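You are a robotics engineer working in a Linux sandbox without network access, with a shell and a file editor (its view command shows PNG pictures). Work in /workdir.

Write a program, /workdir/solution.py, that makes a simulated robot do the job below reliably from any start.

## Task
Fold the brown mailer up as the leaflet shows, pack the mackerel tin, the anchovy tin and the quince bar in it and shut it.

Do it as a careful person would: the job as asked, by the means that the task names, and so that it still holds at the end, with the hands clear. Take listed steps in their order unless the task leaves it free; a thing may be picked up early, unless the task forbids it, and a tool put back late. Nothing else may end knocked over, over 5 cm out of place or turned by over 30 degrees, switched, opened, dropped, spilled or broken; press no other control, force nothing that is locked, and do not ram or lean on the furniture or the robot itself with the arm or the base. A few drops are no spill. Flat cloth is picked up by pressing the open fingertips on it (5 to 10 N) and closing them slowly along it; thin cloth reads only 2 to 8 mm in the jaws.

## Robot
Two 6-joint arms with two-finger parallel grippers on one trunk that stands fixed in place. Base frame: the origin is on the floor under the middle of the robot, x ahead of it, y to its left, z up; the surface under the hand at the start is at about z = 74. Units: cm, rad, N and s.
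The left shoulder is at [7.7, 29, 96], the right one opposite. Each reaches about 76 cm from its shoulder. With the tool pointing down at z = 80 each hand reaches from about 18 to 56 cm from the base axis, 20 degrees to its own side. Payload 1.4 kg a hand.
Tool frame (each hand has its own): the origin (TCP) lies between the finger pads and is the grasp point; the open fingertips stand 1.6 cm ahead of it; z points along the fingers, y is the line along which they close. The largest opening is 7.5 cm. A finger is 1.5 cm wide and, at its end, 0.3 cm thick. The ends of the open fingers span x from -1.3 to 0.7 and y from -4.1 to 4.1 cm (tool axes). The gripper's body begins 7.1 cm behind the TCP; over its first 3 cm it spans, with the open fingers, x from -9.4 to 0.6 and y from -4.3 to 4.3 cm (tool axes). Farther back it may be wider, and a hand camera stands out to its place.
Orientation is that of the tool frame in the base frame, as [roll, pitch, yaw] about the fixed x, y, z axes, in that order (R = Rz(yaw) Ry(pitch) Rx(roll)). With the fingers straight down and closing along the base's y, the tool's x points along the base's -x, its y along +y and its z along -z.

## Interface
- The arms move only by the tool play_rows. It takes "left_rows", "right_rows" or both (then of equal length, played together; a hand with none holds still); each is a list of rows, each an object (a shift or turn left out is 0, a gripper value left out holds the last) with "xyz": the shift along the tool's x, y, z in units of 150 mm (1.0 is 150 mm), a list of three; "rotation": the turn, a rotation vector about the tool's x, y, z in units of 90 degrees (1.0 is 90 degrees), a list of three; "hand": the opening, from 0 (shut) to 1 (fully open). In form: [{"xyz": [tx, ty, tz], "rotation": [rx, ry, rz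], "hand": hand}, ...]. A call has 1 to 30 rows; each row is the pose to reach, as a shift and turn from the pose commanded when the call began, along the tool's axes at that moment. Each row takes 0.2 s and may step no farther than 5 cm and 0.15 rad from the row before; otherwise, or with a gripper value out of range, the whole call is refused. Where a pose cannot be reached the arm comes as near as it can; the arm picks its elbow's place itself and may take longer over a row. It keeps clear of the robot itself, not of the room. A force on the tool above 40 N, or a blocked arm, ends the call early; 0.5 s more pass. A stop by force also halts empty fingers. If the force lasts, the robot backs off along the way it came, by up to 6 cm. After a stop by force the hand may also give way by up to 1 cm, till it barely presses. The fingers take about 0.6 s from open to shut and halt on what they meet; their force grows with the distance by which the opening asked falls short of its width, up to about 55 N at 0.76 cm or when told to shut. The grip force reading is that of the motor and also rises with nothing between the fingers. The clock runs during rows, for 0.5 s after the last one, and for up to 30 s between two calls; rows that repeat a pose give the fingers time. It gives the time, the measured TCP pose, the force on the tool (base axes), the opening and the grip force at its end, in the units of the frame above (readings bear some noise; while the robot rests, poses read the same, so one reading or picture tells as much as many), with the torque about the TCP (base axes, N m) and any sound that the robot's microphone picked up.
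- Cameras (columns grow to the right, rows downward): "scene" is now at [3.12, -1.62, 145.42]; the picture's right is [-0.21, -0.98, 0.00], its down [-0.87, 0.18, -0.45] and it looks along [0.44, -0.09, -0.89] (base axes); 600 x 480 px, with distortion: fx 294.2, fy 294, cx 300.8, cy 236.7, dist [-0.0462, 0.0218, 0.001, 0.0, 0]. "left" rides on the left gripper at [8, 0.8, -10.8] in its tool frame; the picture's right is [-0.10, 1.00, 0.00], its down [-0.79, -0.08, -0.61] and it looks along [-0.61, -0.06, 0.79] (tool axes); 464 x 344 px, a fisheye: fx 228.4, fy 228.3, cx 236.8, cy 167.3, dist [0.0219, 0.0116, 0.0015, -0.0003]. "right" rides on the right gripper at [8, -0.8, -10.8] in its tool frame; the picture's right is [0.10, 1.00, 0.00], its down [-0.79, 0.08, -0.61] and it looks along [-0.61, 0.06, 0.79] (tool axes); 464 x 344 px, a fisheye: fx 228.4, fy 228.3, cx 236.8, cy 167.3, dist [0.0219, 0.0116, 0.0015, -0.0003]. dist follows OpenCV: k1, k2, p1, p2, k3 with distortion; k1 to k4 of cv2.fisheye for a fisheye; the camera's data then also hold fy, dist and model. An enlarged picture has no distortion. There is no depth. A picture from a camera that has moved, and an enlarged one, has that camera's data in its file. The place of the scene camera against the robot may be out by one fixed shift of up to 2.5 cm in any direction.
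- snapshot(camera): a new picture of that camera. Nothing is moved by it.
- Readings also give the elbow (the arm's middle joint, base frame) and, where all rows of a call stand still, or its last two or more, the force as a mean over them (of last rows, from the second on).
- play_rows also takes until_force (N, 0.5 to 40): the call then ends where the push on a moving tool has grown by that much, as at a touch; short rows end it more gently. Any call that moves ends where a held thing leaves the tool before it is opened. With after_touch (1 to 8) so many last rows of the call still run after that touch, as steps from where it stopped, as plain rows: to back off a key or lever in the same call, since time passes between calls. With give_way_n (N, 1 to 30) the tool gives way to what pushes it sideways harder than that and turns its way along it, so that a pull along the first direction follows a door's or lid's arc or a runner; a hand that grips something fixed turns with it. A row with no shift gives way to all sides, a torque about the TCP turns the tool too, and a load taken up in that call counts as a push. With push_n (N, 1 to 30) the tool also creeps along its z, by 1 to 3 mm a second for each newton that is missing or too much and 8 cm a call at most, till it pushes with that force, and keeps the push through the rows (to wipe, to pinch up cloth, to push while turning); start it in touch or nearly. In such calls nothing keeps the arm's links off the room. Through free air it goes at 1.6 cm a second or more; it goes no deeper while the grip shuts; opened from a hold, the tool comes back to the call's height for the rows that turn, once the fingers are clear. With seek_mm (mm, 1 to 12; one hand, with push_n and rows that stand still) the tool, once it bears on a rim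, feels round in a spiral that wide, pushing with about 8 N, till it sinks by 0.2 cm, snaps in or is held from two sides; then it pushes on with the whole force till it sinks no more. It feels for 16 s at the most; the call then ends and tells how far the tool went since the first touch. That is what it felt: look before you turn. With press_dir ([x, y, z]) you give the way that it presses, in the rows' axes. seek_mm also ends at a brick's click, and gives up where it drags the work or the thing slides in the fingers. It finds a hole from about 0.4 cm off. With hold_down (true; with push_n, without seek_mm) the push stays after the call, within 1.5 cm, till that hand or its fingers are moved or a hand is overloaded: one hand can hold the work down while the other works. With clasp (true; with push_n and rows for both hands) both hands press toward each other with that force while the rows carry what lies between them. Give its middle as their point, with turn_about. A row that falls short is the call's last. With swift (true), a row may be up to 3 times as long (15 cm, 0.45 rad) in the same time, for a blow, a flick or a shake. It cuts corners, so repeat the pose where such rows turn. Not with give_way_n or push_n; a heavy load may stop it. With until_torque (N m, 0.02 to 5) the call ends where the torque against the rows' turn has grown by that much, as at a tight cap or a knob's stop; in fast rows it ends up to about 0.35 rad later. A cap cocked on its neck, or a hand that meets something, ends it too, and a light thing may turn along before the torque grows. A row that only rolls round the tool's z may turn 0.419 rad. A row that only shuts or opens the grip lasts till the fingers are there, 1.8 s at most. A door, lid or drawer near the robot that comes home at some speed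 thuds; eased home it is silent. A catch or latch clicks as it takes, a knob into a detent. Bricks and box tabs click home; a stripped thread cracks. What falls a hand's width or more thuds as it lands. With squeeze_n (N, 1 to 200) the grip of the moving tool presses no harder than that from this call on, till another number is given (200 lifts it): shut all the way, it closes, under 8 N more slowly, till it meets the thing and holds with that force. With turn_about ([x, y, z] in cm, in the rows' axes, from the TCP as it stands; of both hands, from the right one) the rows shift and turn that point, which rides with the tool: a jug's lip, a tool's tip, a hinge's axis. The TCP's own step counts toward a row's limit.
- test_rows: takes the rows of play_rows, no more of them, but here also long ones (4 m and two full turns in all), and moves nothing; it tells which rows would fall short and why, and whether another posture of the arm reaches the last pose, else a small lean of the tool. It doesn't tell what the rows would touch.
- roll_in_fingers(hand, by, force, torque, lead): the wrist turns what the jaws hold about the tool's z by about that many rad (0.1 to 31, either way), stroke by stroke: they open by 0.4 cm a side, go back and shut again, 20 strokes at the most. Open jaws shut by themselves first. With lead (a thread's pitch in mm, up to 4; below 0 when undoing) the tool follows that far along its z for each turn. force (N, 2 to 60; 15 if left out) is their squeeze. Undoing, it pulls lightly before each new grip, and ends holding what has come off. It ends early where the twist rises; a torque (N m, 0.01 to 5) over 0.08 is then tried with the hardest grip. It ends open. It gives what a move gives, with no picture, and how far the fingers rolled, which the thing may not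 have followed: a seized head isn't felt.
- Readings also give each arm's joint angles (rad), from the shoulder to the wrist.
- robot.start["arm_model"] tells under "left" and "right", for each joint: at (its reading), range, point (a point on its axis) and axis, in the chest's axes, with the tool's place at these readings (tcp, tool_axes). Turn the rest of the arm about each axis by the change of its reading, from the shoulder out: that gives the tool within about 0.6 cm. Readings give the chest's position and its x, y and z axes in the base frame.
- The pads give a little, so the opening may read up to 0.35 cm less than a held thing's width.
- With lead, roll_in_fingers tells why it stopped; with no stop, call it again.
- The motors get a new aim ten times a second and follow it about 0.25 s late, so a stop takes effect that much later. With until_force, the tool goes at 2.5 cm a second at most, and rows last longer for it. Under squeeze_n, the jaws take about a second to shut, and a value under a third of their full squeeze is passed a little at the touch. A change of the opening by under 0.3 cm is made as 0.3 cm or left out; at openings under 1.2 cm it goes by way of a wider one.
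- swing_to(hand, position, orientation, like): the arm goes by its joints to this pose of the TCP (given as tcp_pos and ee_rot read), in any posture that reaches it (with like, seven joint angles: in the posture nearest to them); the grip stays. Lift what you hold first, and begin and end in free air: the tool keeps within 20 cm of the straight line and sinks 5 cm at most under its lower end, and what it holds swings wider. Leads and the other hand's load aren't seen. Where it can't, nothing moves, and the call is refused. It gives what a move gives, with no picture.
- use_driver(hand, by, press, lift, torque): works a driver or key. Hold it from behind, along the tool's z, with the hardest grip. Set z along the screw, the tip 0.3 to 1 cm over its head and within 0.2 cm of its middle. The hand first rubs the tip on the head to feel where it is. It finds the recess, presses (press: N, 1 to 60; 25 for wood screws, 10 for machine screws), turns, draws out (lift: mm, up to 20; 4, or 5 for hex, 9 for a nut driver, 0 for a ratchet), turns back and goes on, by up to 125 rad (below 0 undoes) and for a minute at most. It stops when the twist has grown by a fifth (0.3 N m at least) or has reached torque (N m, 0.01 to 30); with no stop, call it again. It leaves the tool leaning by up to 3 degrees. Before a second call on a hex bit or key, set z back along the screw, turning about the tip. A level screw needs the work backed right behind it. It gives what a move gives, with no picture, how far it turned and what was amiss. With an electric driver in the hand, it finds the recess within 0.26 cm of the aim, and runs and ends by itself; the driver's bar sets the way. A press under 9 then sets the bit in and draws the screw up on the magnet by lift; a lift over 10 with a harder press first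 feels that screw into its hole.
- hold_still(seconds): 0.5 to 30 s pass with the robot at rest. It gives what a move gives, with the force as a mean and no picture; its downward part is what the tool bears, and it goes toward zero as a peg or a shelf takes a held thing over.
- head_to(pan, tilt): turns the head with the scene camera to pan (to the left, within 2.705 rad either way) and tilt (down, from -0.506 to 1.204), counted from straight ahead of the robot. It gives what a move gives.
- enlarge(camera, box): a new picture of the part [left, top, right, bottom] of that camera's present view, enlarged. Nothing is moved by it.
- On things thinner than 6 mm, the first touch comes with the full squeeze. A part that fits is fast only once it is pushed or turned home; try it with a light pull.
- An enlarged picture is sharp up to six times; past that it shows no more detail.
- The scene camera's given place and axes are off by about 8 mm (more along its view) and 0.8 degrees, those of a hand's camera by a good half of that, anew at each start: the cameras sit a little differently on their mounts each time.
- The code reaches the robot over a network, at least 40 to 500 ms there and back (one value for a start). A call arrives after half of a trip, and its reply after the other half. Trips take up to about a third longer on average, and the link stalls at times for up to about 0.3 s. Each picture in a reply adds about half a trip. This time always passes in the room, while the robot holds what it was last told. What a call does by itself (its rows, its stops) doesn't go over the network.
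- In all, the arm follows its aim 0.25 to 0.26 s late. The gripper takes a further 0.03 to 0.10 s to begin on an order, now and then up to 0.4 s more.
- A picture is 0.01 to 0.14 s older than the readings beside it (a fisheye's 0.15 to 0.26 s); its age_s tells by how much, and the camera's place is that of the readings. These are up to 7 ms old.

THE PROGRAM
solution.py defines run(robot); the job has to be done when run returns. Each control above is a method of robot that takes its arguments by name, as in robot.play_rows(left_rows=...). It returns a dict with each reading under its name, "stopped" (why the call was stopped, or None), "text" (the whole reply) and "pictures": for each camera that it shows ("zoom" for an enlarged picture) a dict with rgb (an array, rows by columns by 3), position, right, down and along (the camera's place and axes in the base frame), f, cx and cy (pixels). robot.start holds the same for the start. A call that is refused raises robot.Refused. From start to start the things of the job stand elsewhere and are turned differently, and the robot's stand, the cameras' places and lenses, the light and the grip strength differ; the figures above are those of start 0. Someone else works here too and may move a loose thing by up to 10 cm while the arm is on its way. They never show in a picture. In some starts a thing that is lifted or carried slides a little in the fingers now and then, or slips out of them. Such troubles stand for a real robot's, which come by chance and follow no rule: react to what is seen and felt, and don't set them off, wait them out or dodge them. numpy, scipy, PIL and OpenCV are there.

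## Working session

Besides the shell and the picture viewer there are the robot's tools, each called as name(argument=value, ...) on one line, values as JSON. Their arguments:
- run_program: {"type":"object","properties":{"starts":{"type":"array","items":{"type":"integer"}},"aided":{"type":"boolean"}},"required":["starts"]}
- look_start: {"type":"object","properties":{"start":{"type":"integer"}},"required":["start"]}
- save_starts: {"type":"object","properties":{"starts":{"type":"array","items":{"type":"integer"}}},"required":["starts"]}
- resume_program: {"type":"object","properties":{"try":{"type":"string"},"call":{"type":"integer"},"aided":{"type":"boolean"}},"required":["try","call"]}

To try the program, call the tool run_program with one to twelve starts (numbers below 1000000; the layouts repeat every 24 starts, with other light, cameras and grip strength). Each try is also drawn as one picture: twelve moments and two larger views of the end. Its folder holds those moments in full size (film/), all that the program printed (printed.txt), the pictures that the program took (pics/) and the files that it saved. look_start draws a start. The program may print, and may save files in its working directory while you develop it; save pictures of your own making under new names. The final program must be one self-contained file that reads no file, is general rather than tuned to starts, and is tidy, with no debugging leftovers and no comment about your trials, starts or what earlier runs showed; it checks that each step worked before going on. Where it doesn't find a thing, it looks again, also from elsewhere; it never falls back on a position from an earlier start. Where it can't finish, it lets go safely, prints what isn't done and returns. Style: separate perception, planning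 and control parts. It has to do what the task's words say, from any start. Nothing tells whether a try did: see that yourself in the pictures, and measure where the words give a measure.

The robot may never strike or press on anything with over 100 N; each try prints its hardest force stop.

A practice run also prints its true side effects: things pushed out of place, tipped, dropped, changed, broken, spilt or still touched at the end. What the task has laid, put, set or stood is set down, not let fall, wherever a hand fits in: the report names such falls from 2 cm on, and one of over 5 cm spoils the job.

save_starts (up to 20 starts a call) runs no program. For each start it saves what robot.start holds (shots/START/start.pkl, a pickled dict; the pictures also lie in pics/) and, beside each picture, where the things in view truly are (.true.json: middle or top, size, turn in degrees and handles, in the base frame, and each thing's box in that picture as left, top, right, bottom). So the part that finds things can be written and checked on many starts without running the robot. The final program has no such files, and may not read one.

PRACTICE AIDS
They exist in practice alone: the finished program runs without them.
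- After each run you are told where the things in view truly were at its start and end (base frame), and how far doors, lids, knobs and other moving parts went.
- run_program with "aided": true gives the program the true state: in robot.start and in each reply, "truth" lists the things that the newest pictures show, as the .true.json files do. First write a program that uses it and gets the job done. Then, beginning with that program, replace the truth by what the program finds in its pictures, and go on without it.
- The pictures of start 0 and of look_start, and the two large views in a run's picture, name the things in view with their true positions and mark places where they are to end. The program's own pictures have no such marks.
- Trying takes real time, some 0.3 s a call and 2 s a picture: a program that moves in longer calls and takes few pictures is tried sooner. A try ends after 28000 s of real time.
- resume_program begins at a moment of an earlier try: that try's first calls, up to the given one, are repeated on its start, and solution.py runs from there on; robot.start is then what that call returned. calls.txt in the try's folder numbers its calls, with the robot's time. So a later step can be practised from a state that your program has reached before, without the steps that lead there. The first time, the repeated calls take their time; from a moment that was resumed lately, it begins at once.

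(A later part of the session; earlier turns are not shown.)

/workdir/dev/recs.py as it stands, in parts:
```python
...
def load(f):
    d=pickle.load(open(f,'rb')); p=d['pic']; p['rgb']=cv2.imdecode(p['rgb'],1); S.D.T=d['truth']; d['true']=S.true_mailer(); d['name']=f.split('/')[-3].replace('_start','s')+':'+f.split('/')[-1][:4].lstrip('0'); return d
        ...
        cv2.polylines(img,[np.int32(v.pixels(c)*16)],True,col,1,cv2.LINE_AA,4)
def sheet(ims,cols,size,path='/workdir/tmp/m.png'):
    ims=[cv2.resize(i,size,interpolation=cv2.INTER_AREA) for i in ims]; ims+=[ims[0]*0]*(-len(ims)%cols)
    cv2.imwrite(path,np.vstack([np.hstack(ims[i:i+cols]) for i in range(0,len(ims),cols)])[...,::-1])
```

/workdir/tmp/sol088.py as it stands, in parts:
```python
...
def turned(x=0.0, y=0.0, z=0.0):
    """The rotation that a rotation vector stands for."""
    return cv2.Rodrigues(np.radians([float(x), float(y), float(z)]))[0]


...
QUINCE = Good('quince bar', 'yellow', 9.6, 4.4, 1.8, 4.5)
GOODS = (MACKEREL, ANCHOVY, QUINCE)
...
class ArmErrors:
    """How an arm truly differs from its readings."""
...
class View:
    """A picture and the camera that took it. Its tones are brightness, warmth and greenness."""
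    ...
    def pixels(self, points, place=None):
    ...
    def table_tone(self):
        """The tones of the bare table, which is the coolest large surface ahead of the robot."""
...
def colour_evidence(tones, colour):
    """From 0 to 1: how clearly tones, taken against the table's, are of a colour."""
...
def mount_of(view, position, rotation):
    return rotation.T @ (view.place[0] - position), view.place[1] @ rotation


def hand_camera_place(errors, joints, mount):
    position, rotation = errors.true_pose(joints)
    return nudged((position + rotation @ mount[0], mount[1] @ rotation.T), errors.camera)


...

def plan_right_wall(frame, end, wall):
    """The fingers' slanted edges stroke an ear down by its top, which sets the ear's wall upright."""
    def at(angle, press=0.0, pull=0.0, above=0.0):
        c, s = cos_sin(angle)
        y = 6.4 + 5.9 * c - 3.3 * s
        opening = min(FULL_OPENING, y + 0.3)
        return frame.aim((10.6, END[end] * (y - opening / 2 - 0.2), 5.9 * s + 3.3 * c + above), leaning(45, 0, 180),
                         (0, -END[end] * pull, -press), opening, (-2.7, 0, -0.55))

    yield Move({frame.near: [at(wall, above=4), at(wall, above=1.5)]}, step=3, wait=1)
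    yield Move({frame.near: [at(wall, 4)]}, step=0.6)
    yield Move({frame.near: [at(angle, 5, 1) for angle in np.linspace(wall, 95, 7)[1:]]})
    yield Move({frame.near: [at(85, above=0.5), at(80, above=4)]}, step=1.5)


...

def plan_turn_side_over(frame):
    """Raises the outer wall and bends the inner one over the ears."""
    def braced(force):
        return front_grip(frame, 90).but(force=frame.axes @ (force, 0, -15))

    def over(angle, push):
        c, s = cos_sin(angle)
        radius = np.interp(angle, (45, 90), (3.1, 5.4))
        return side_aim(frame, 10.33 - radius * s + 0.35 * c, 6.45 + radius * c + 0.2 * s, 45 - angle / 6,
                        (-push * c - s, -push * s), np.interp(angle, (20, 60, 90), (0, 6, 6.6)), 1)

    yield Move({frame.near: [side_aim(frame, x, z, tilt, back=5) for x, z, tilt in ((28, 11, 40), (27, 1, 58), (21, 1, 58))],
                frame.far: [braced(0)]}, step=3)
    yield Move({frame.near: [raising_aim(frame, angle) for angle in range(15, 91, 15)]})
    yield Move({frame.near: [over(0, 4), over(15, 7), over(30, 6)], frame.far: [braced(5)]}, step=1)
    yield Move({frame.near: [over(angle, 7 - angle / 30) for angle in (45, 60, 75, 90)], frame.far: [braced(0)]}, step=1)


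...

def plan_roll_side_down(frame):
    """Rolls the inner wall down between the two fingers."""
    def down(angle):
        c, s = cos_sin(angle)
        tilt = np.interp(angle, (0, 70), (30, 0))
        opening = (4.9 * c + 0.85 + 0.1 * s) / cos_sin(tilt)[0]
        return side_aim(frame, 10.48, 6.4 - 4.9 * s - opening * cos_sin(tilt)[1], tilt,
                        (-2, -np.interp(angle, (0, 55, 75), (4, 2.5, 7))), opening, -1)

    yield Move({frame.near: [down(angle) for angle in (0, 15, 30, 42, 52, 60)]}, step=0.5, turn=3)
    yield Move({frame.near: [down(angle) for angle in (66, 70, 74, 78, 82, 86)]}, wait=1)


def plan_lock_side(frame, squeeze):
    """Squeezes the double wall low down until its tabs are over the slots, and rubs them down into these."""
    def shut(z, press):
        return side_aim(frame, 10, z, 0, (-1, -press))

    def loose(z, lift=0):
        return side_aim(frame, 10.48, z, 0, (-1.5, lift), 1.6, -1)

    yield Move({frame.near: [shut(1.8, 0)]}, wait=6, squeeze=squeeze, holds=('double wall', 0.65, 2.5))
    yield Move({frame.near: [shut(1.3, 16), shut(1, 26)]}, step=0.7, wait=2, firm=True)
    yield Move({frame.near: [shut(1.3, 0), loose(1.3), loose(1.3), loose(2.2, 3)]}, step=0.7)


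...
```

View /workdir/tmp/leaf.png

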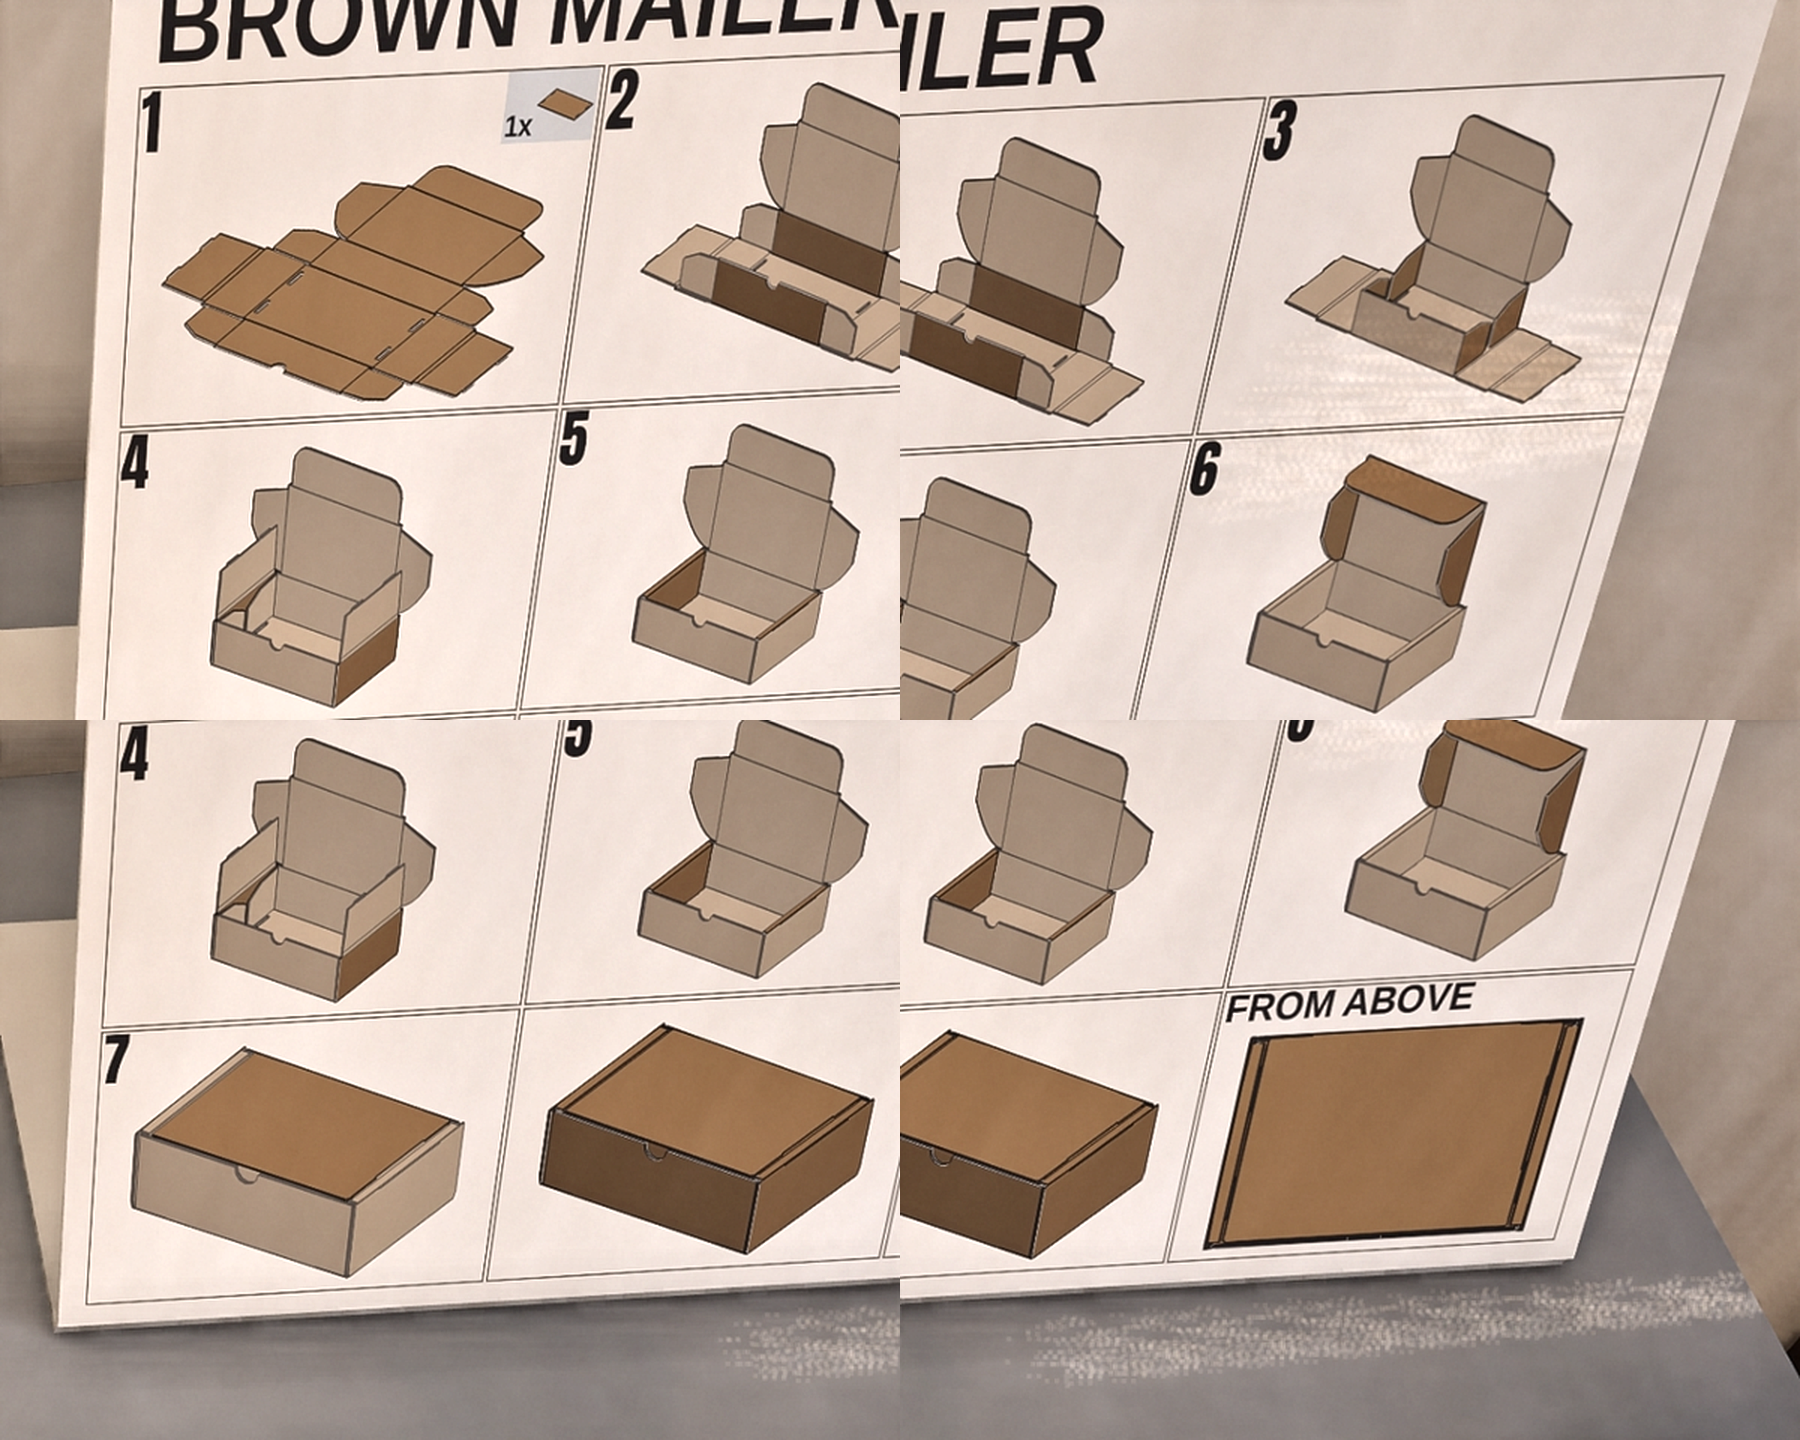

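```bash
cd /workdir && for r in runs/08[68]_*; do echo "--- $r"; awk '/== lock the right/{p=1} /== lift the left/{p=0} /== lock the left/{p=1; printf "\n"} /== pack/{p=0} p' $r/log.txt | grep -E "^$|right_wall3|turn_side_over3|roll_side|lock_side|heard" | sed -E 's/^[0-9]+ //; s/lock_side/L/; s/roll_side_down/R/; s/turn_side_over/T/; s/right_wall/W/; s/ d[-0-9.,]+//g; s/\|[lr] [-0-9.]+,[-0-9.]+,/z/; s/\|[lr].*//; s/ +/ /g' | awk '{if($0=="")printf "\n"; else printf "%s; ",$0}' | cut -c1-700; echo; done
```

```text
--- runs/086_start50
W3 B=88 rbe=90 z9.9 w4.46 ; T3 rt=90 z5.8 w6.62 ; R0 rt=99 ri=53 z1.9 w3.29 ; R1 rt=72 ri=100 z1.7 w1.55 ; L0 z1.8 w1.44 ; L1 rt=70 ri=107 z0.2 w1.28 ; L2 z1.9 w1.62 ; L0 ri=110 z1.8 w0.92 ;  heard click, click; L1 rt=81 ri=100 z0.2 w0.92 ; L2 z2.0 w1.64 ; 
T3 lt=89 z6.0 w6.64 ; R0 lt=99 li=52 z1.9 w3.29 ; R1 lt=80 li=99 z0.6 w1.31 ;  heard click, click; L0 z0.6 w0.88 ; L1 z0.1 w0.88 ; L2 z1.8 w1.58 ; 

--- runs/086_start55
W3 B=86 rbe=87 z9.9 w4.45 ; T3 rt=87 z6.0 w6.66 ; R0 rt=99 ri=50 z2.2 w3.26 ; R1 rt=91 ri=72 z2.0 w2.14 ; L0 ri=75 z2.2 w2.11 ; L1 rt=88 z1.2 w2.07 ; L2 rt=85 ri=81 z2.1 w2.04 ; L0 z2.1 w2.01 ; L1 z1.0 w2.07 ; L2 rt=76 ri=95 z1.8 w1.73 ; L0 rt=69 ri=109 z1.7 w1.02 ;  heard click, click; L1 rt=81 ri=100 z0.6 w0.92 ; L2 z2.2 w1.6 ; 
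T3 lt=86 z6.1 w6.63 ; R0 lt=99 li=50 z2.1 w3.43 ; R1 lt=81 li=86 z1.8 w2.01 ; L0 z1.9 w1.94 ; L1 z0.8 w1.97 ; L2 lt=73 li=98 z1.7 w1.67 ; L0 li=102 z1.6 w1.5 ; L1 lt=70 li=108 z0.0 w1.22 ; L2 z1.6 w1.63 ; L0 z1.6 w0.85 ; L1 z0.8 w0.85 ; L2 lt=76 li=104 z1.8 w1.56 ; L0 lt=78 z1.7 w0.88 ;  heard click, click; L1 li=100 z0.8 w0.88 ; L2 z2.0 w1.6 ; 

--- runs/086_start61
W3 B=89 z9.8 w4.44 ; T3 rt=91 z5.8 w6.65 ; R0 rt=99 ri=53 z2.0 w3.22 ; R1 rt=69 ri=108 z1.8 w1.15 ; L0 z1.7 w0.9 ;  heard click, click; L1 rt=80 ri=100 z0.0 w0.92 ; L2 z1.9 w1.61 ; 
T3 lt=89 z5.9 w6.65 ; R0 lt=99 li=53 z2.0 w3.22 ; R1 lt=70 li=104 z1.8 w1.38 ; L0 li=110 z1.6 w0.87 ; L1 lt=73 li=107 z0.8 w0.87 ; L2 lt=76 li=103 z2.0 w1.59 ; L0 lt=80 z1.7 w0.9 ;  heard click, click; L1 z0.9 w0.92 ; L2 li=99 z2.0 w1.61 ; 

--- runs/086_start66
W3 B=86 rbe=88 z10.0 w4.5 ; T3 rt=85 z6.1 w6.65 ; R0 rt=99 ri=53 z2.0 w3.23 ; R1 rt=88 ri=77 z1.8 w2.06 ; L0 rt=83 ri=84 z2.0 w1.94 ; L1 z0.9 w1.99 ; L2 rt=76 ri=94 z1.8 w1.75 ; L0 z1.7 w1.72 ; L1 ri=97 z0.4 w1.72 ; L2 rt=70 ri=106 z2.0 w1.6 ; L0 ri=110 z1.9 w0.91 ;  heard click, click; L1 rt=80 ri=100 z0.1 w0.94 ; L2 z2.0 w1.62 ; 
T3 lt=88 z6.1 w6.64 ; R0 lt=99 li=54 z1.9 w3.26 ; R1 lt=79 li=88 z1.8 w1.92 ;  heard click, click; L0 li=100 z1.6 w0.86 ; L1 z0.7 w0.86 ; L2 z1.9 w1.57 ; 

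--- runs/088_start24
W3 B=87 rbe=88 z9.9 w4.46 ; T3 rt=90 z5.8 w6.65 ; R0 rt=99 ri=61 z1.8 w2.55 ; R1 rt=72 ri=100 z1.8 w1.5 ; L0 z1.9 w1.43 ; L1 rt=70 ri=107 z0.1 w1.24 ; L2 z1.9 w1.66 ; L0 ri=110 z1.8 w0.9 ;  heard click, click; L1 rt=80 ri=100 z1.0 w0.92 ; L2 z2.1 w1.61 ; 
T3 lt=88 z6.0 w6.65 ; R0 lt=99 li=53 z2.0 w3.22 ; R1 lt=80 li=86 z1.8 w1.98 ; L0 li=89 z2.0 w1.91 ; L1 lt=74 li=97 z0.5 w1.86 ; L2 lt=71 li=102 z1.7 w1.54 ; L0 li=110 z1.6 w0.92 ;  heard click, click; L1 lt=80 li=100 z0.1 w0.92 ; L2 z1.9 w1.63 ; 

--- runs/088_start25
W3 B=87 rbe=88 z10.0 w4.45 ; T3 rt=90 z6.0 w6.64 ; R0 rt=99 ri=52 z2.0 w3.3 ; R1 rt=72 ri=100 z1.8 w1.5 ; L0 z1.9 w1.42 ; L1 ri=107 z0.2 w1.26 ; L2 box 39.8,1.8,-89 z2.0 w1.57 ; L0 rt=76 ri=104 z1.9 w0.9 ;  heard click, click; L1 rt=80 ri=100 z0.7 w0.91 ; L2 z1.9 w1.6 ; 
T3 lt=89 z5.9 w6.64 ; R0 lt=99 li=52 z1.9 w3.39 ; R1 lt=70 li=106 z1.6 w1.23 ; L0 z1.7 w0.88 ; L1 lt=80 li=101 z0.8 w0.88 ;  heard click, click; L2 z1.8 w1.6 ; 

--- runs/088_start27
W3 B=87 rbe=88 z9.9 w4.51 ; T3 rt=88 z5.9 w6.66 ; R0 rt=99 ri=54 z1.8 w3.2 ; R1 rt=82 ri=84 z1.8 w2.0 ; L0 z1.9 w1.99 ; L1 z0.8 w2.05 ; L2 rt=76 ri=95 z1.6 w1.76 ; L0 z1.5 w1.7 ; L1 rt=71 ri=104 z0.1 w1.52 ; L2 z1.4 w1.53 ; L0 ri=111 z1.3 w0.86 ; L1 z0.8 w0.86 ; L2 z1.9 w1.57 ; W3 F=85 lbe=88 z9.7 w4.5 ; L0 rt=74 ri=106 z2.3 w0.88 ;  heard click, click; L1 rt=81 ri=100 z1.3 w0.9 ; L2 z2.2 w1.61 ; 
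T3 lt=88 z6.0 w6.66 ; R0 lt=99 li=52 z1.9 w3.39 ; R1 lt=84 li=83 z1.9 w1.98 ; L0 z2.0 w1.98 ; L1 z0.8 w2.04 ; L2 lt=76 li=94 z1.6 w1.79 ; L0 z1.6 w1.74 ; L1 lt=73 li=100 z0.1 w1.62 ; L2 lt=70 li=106 z1.9 w1.57 ; L0 li=111 z1.8 w0.9 ;  heard click, click; L1 lt=80 li=100 z0.1 w0.91 ; L2 z2.0 w1.62 ; 

--- runs/088_start30
W3 B=88 rbe=89 z10.0 w4.48 ; T3 rt=90 z5.9 w6.64 ; R0 rt=99 ri=53 z2.0 w3.28 ; R1 rt=96 ri=66 z1.9 w2.38 ; L0 rt=92 ri=72 z2.0 w2.3 ; L1 z0.9 w2.36 ; L2 rt=84 ri=82 z1.7 w2.12 ; L0 z1.7 w2.12 ; L1 z0.7 w2.18 ; L2 rt=75 ri=97 z1.1 w1.78 ; L0 rt=71 ri=109 z1.1 w0.9 ;  heard click, click; L1 rt=80 ri=100 z0.3 w0.92 ; L2 z1.9 w1.64 ; 
T3 lt=86 z6.1 w6.64 ; R0 lt=99 li=52 z2.1 w3.28 ; R1 lt=86 li=80 z1.9 w2.04 ; L0 z2.1 w2.04 ; L1 z1.1 w2.04 ; L2 lt=82 li=85 z2.0 w1.98 ; L0 z2.0 w1.98 ; L1 z0.7 w2.04 ; L2 lt=76 li=94 z1.7 w1.8 ; L0 lt=69 li=107 z1.6 w1.24 ;  heard click, click; L1 lt=80 li=100 z0.5 w0.92 ; L2 z2.0 w1.62 ; 
```

```bash
cd /workdir
sed -n 1,150p src/1_percep.py; dev/lg 088_start24 339 362; grep -h "good . [lr]" runs/088_*/log.txt | tr -s ' ' | tr '\n' ';'
```

```text
# ======================================================================================
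# Perception
# ======================================================================================

def nudged(place, change):
    """A camera's place (position, axes as rows), shifted and turned along its own axes."""
    position, axes = place
    return position + change[:3] @ axes, turned(*change[3:]).T @ axes


class View:
    """A picture and the camera that took it. Its tones are brightness, warmth and greenness."""

    def __init__(self, picture):
        self.place = (np.array(picture['position'], float),
                      np.array([picture['right'], picture['down'], picture['along']], float))
        self.focal = np.array([picture['f'], picture.get('fy', picture['f'])], float)
        self.centre = np.array([picture['cx'], picture['cy']], float)
        self.fisheye = picture.get('model') == 'fisheye'
        self.distortion = np.array(picture.get('dist', np.zeros(5)), float)
        smooth = cv2.GaussianBlur(np.asarray(picture['rgb'], np.float32), (0, 0), 0.7)
        red, green, blue = np.log(smooth + 8).transpose(2, 0, 1)
        self.tones = np.dstack([(red + green + blue) / 3, red - blue, green - (red + blue) / 2])
        self.size = np.array(red.shape[::-1])
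        self.open = np.zeros(red.shape, np.uint8)
        self.open[4:-4, 4:-4] = 1
        if self.fisheye:
            rows, columns = np.indices(red.shape)
            self.open[np.hypot(columns - self.size[0] / 2, rows - self.size[1] / 2) > 0.51 * self.size[0]] = 0

    def pixels(self, points, place=None):
        position, axes = place or self.place
        seen, k = (np.asarray(points, float) - position) @ axes.T, self.distortion
        if self.fisheye:
            radius = np.hypot(seen[..., :1], seen[..., 1:2]) + 1e-9
            angle = np.arctan2(radius, seen[..., 2:])
            flat = seen[..., :2] / radius * angle * np.polyval([*k[3::-1], 1], angle ** 2)
        else:
            flat = seen[..., :2] / np.maximum(seen[..., 2:], 1.0)
            flat = flat * np.polyval([k[1], k[0], 1], (flat ** 2).sum(-1, keepdims=True))
        return np.clip(flat * self.focal + self.centre, -9999, 9999)

    def sample(self, image, pixels):
        grid = pixels.reshape(len(pixels), -1, 2).astype(np.float32)
        return cv2.remap(image, grid, None, cv2.INTER_LINEAR).reshape(pixels.shape[:-1] + image.shape[2:])

    def shows(self, pixels):
        return self.sample(self.open, pixels) > 0

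    def cover(self, centres, radii):
        """Leave out the parts of the picture that these spheres hide."""
        depths = np.maximum((centres - self.place[0]) @ self.place[1][2], 1.0)
        for pixel, radius in zip(self.pixels(centres), (1.15 * radii + 0.8) * self.focal[0] / depths):
            cv2.circle(self.open, (int(pixel[0]), int(pixel[1])), int(radius), 0, -1)

    def from_above(self, xs, ys, z):
        """The tones on a level grid (rows follow y), and where the picture shows it."""
        pixels = self.pixels(np.dstack([*np.meshgrid(xs, ys), np.full((len(ys), len(xs)), z)]))
        return self.sample(self.tones, pixels), self.shows(pixels)

    def table_tone(self):
        """The tones of the bare table, which is the coolest large surface ahead of the robot."""
        tones, shown = self.from_above(np.arange(29, 66, 0.5), np.arange(-55, 55, 0.5), TABLE)
        tones = tones[shown]
        if len(tones) < 50:
            raise Mishap('the camera does not show the table')
        tones = tones[tones[:, 0] > np.percentile(tones[:, 0], 70) - 0.5]
        return np.median(tones[tones[:, 1] <= np.percentile(tones[:, 1], 50)], axis=0)


def best_placement(evidence, xs, ys, outlines, band, yaws):
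    """Where outlines best enclose the evidence: (contrast to a band round them, x, y, yaw)."""
    cell = xs[1] - xs[0]
    half = int((np.linalg.norm(np.vstack(outlines), axis=1).max() + band) / cell) + 2
    best = (-np.inf, 0, 0, 0)
    for yaw in yaws:
        shape = np.zeros((2 * half + 1, 2 * half + 1), np.uint8)
        for outline in outlines:
            corners = np.asarray(outline) @ turned(z=yaw)[:2, :2].T / cell + half
            cv2.fillConvexPoly(shape, np.int32(np.round(16 * corners)), 1, shift=4)
        inside = (shape > 0) & (cv2.distanceTransform(shape, cv2.DIST_L2, 5) <= 2 * band / cell)
        around = (shape == 0) & (cv2.distanceTransform(1 - shape, cv2.DIST_L2, 5) <= band / cell)
        scores = cv2.filter2D(np.float32(evidence), -1, inside / inside.sum() - around / around.sum(),
                              borderType=cv2.BORDER_CONSTANT)
        row, column = np.unravel_index(scores.argmax(), scores.shape)
        best = max(best, (float(scores[row, column]), xs[column], ys[row], yaw))
    return best


# ---- The goods

def colour_evidence(tones, colour):
    """From 0 to 1: how clearly tones, taken against the table's, are of a colour."""
    warm, green = tones[..., 1], tones[..., 2]
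    if colour == 'green':
        return ramp(green - 0.35 * warm, 0.04, 0.12) * ramp(green, 0.04, 0.1)
    if colour == 'red':
        return ramp(0.05 * warm - green, 0.03, 0.12) * ramp(warm, 0.2, 0.45)
    return ramp(green - 0.12 * warm, 0.04, 0.1) * ramp(warm, 0.3, 0.6)


def locate_good(view, good, near=None, floor=0.0):
    """A good's x, y and yaw, on the whole table or near a point; None if the view does not show it."""
    if near is None:
        xs, ys, yaws = np.arange(18, 92, 0.5), np.arange(-80, 80, 0.5), range(0, 180, 10)
    else:
        xs, ys, yaws = near[0] + np.arange(-17, 17, 0.15), near[1] + np.arange(-17, 17, 0.15), range(0, 180, 2)
    tones, shown = view.from_above(xs, ys, TABLE + floor + good.height / 2)
    evidence = colour_evidence(tones - view.table_tone(), good.colour) * shown
    outline = np.array([(1, 1), (-1, 1), (-1, -1), (1, -1)]) * (good.length / 2 + 0.2, good.width / 2 + 0.2)
    contrast, *pose = best_placement(evidence, xs, ys, [outline], 1.5, yaws)
    return np.array(pose, float) if contrast > 0.4 else None


# ---- The flat blank

def edge_samples(spacing=0.7):
    """Along the cut edges: points, directions, their panels, and whether they lie on the blank's rim."""
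    samples = []
    for index, panel in enumerate(PANELS.values()):
        corners = np.column_stack([panel.outline, np.zeros(len(panel.outline))])
        for start, end in zip(corners, np.roll(corners, -1, axis=0)):
            count, along = max(1, round(np.linalg.norm(end - start) / spacing)), unit(end - start)
            outward = np.cross(along, UP)
            for point in start + np.outer((np.arange(count) + 0.5) / count, end - start):
                if distance_to_blank(point + 0.1 * outward) > 0.02:
                    samples.append((point, along, index, distance_to_blank(point + 0.8 * outward) > 0.25))
    return tuple(np.array(part) for part in zip(*samples))


EDGE_POINTS, EDGE_DIRECTIONS, EDGE_PANELS, ON_RIM = edge_samples()
EDGE_OUTWARD = np.cross(EDGE_DIRECTIONS, UP)


def cut_edges(mailer):
    """The sampled cut edges in the room: points, directions along them and outward."""
    rotations, shifts = (part[EDGE_PANELS] for part in mailer.placements())
    points, along, outward = (np.einsum('nij,nj->ni', rotations, vectors)
                              for vectors in (EDGE_POINTS, EDGE_DIRECTIONS, EDGE_OUTWARD))
    return points + shifts, along, outward


def rim_of(mailer):
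    return tuple(part[ON_RIM] for part in cut_edges(mailer))


def edge_normals(view, edges, place=None):
    """Where edges lie in a picture, their outward normals there and their pixels per cm."""
    points, along, outward = edges
    pixels = view.pixels(points, place)
   good q right None
!! Trying to pack the quince bar: the quince bar is no longer where it was seen.
   good q None None
   good q right err -0.3,-0.2,3.0
359 carry0 q:37.3,-48.3,2.2,60 |r 48.7,-2.0,1.6 d-0.3,-0.4,-0.7 w4.42
360 carry1 q:39.4,-17.3,2.9,-3 |r 17.6,-0.8,2.3 w4.42
362 into_box0 q:40.6,3.0,8.9,-3 |r -2.8,-0.3,8.5 w4.42
 good a left err 0.2,0.1,2.0; good m left err 0.4,0.2,4.0; good m left err 0.1,0.1,2.0; good a left err 0.1,0.4,4.0; good q right None; good q right err -0.3,-0.2,3.0; good m left err -0.1,0.2,1.0; good a left err -0.1,-0.3,2.0; good m left err -0.0,-0.1,-6.0; good a left err -0.2,0.4,-2.0; good q right err -0.3,-1.4,0.0; good a left err 0.2,0.1,3.0; good q right err 0.6,-0.6,3.0; good m left err 0.9,0.3,2.0; good a left err 0.1,0.9,2.0; good q right err 0.2,-0.2,-2.0; good q right err 0.3,-1.8,-1.0; good m left err -0.9,-0.7,2.0; good a left err 0.6,-0.3,6.0; good m left err -0.7,-0.6,-3.0; good a left err -0.5,-0.0,6.0; good q right err 0.3,-1.3,-3.0;
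```

```bash
cd /workdir && cat dev/recs.py && cat > tmp/h1.py <<'E'
from recs import *
import glob,sys
ims=[]
for f in sorted(glob.glob('runs/088_*/rec/*_good.pkl')):
    d=load(f)
    if not d['hand']: continue
    g=[x for x in GOODS if x.name==d['good']][0]
    if g!=QUINCE and len(ims)%5: continue
    v=View(d['pic']); h=d['hand']; mount=mount_of(v,*d['read'][h]); v.place=hand_camera_place(ArmErrors(**d['errors'][h]),d['joints'][h],mount)
    im=np.ascontiguousarray(d['pic']['rgb'])
    t=d['truth'][g.name]
    for p,c in ((d['found'],(255,0,0)),([*t['centre'][:2],t['yaw']],(0,255,0))):
        if p is None: continue
        o=np.array([(1,1,0),(-1,1,0),(-1,-1,0),(1,-1,0)])*(g.length/2,g.width/2,0)@turned(z=p[2]).T+(p[0],p[1],74+g.height)
        cv2.polylines(im,[np.int32(v.pixels(o))],True,c,1)
    ev=colour_evidence(v.tones-v.table_tone(),g.colour)
    im[:86,:116]=cv2.resize(np.uint8(255*ev),(116,86))[...,None]
    cv2.putText(im,f[9:16]+f[-13:-9],(120,20),0,.5,(255,255,0),1)
    ims.append(im)
ims=ims[:9]
while len(ims)%3: ims.append(ims[0]*0)
cv2.imwrite('tmp/m.png',np.vstack([np.hstack(ims[i:i+3]) for i in range(0,len(ims),3)])[...,::-1])
E
./py tmp/h1.py
```

```text
import sys,glob,pickle,cv2,numpy as np; sys.path[:0]=['/workdir']
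import solution as S
def load(f):
    d=pickle.load(open(f,'rb')); p=d['pic']; p['rgb']=cv2.imdecode(p['rgb'],1); S.D.T=d['truth']; d['true']=S.true_mailer(); d['name']=f.split('/')[-3].replace('_start','s')+':'+f.split('/')[-1][:4].lstrip('0'); return d
def view(d):
    v=S.View(d['pic']); v.place=S.nudged(v.place,d['correction'])
    for h in S.SIDE:
        e=S.ArmErrors(**d['errors'][h]); c,r=S.arm_spheres(h,d['joints'][h]+e.offsets,d['opening'][h]); v.cover(c+e.shift,r)
    return v
def draw(img,v,m,col):
    for (R,t),p in zip(zip(*m.placements()),S.PANELS.values()):
        c=np.column_stack([p.outline,np.zeros(len(p.outline))])@R.T+t
        cv2.polylines(img,[np.int32(v.pixels(c)*16)],True,col,1,cv2.LINE_AA,4)
def sheet(ims,cols,size,path='/workdir/tmp/m.png'):
    ims=[cv2.resize(i,size,interpolation=cv2.INTER_AREA) for i in ims]; ims+=[ims[0]*0]*(-len(ims)%cols)
    cv2.imwrite(path,np.vstack([np.hstack(ims[i:i+cols]) for i in range(0,len(ims),cols)])[...,::-1])Traceback (most recent call last):
  File "/workdir/tmp/h1.py", line 7, in <module>
    g=[x for x in GOODS if x.name==d['good']][0]
                  ^^^^^
NameError: name 'GOODS' is not defined
```

View /workdir/tmp/m.png

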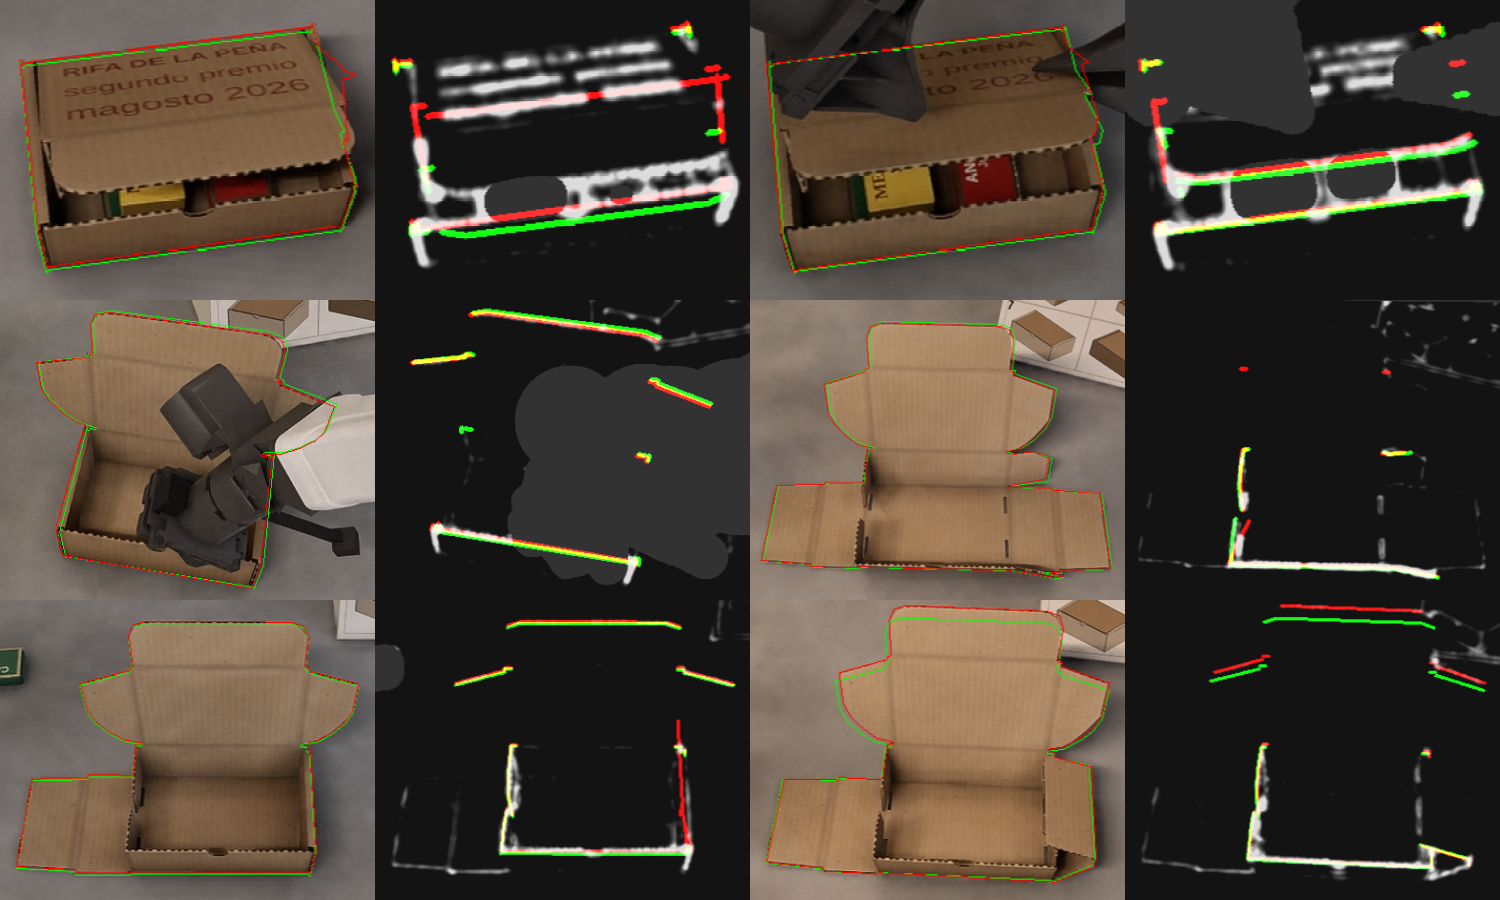

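```bash
cd /workdir && sed -i 's/^from recs import \*/from recs import *\nfrom solution import */' tmp/h1.py && ./py tmp/h1.py
```

```text
(no output)
```

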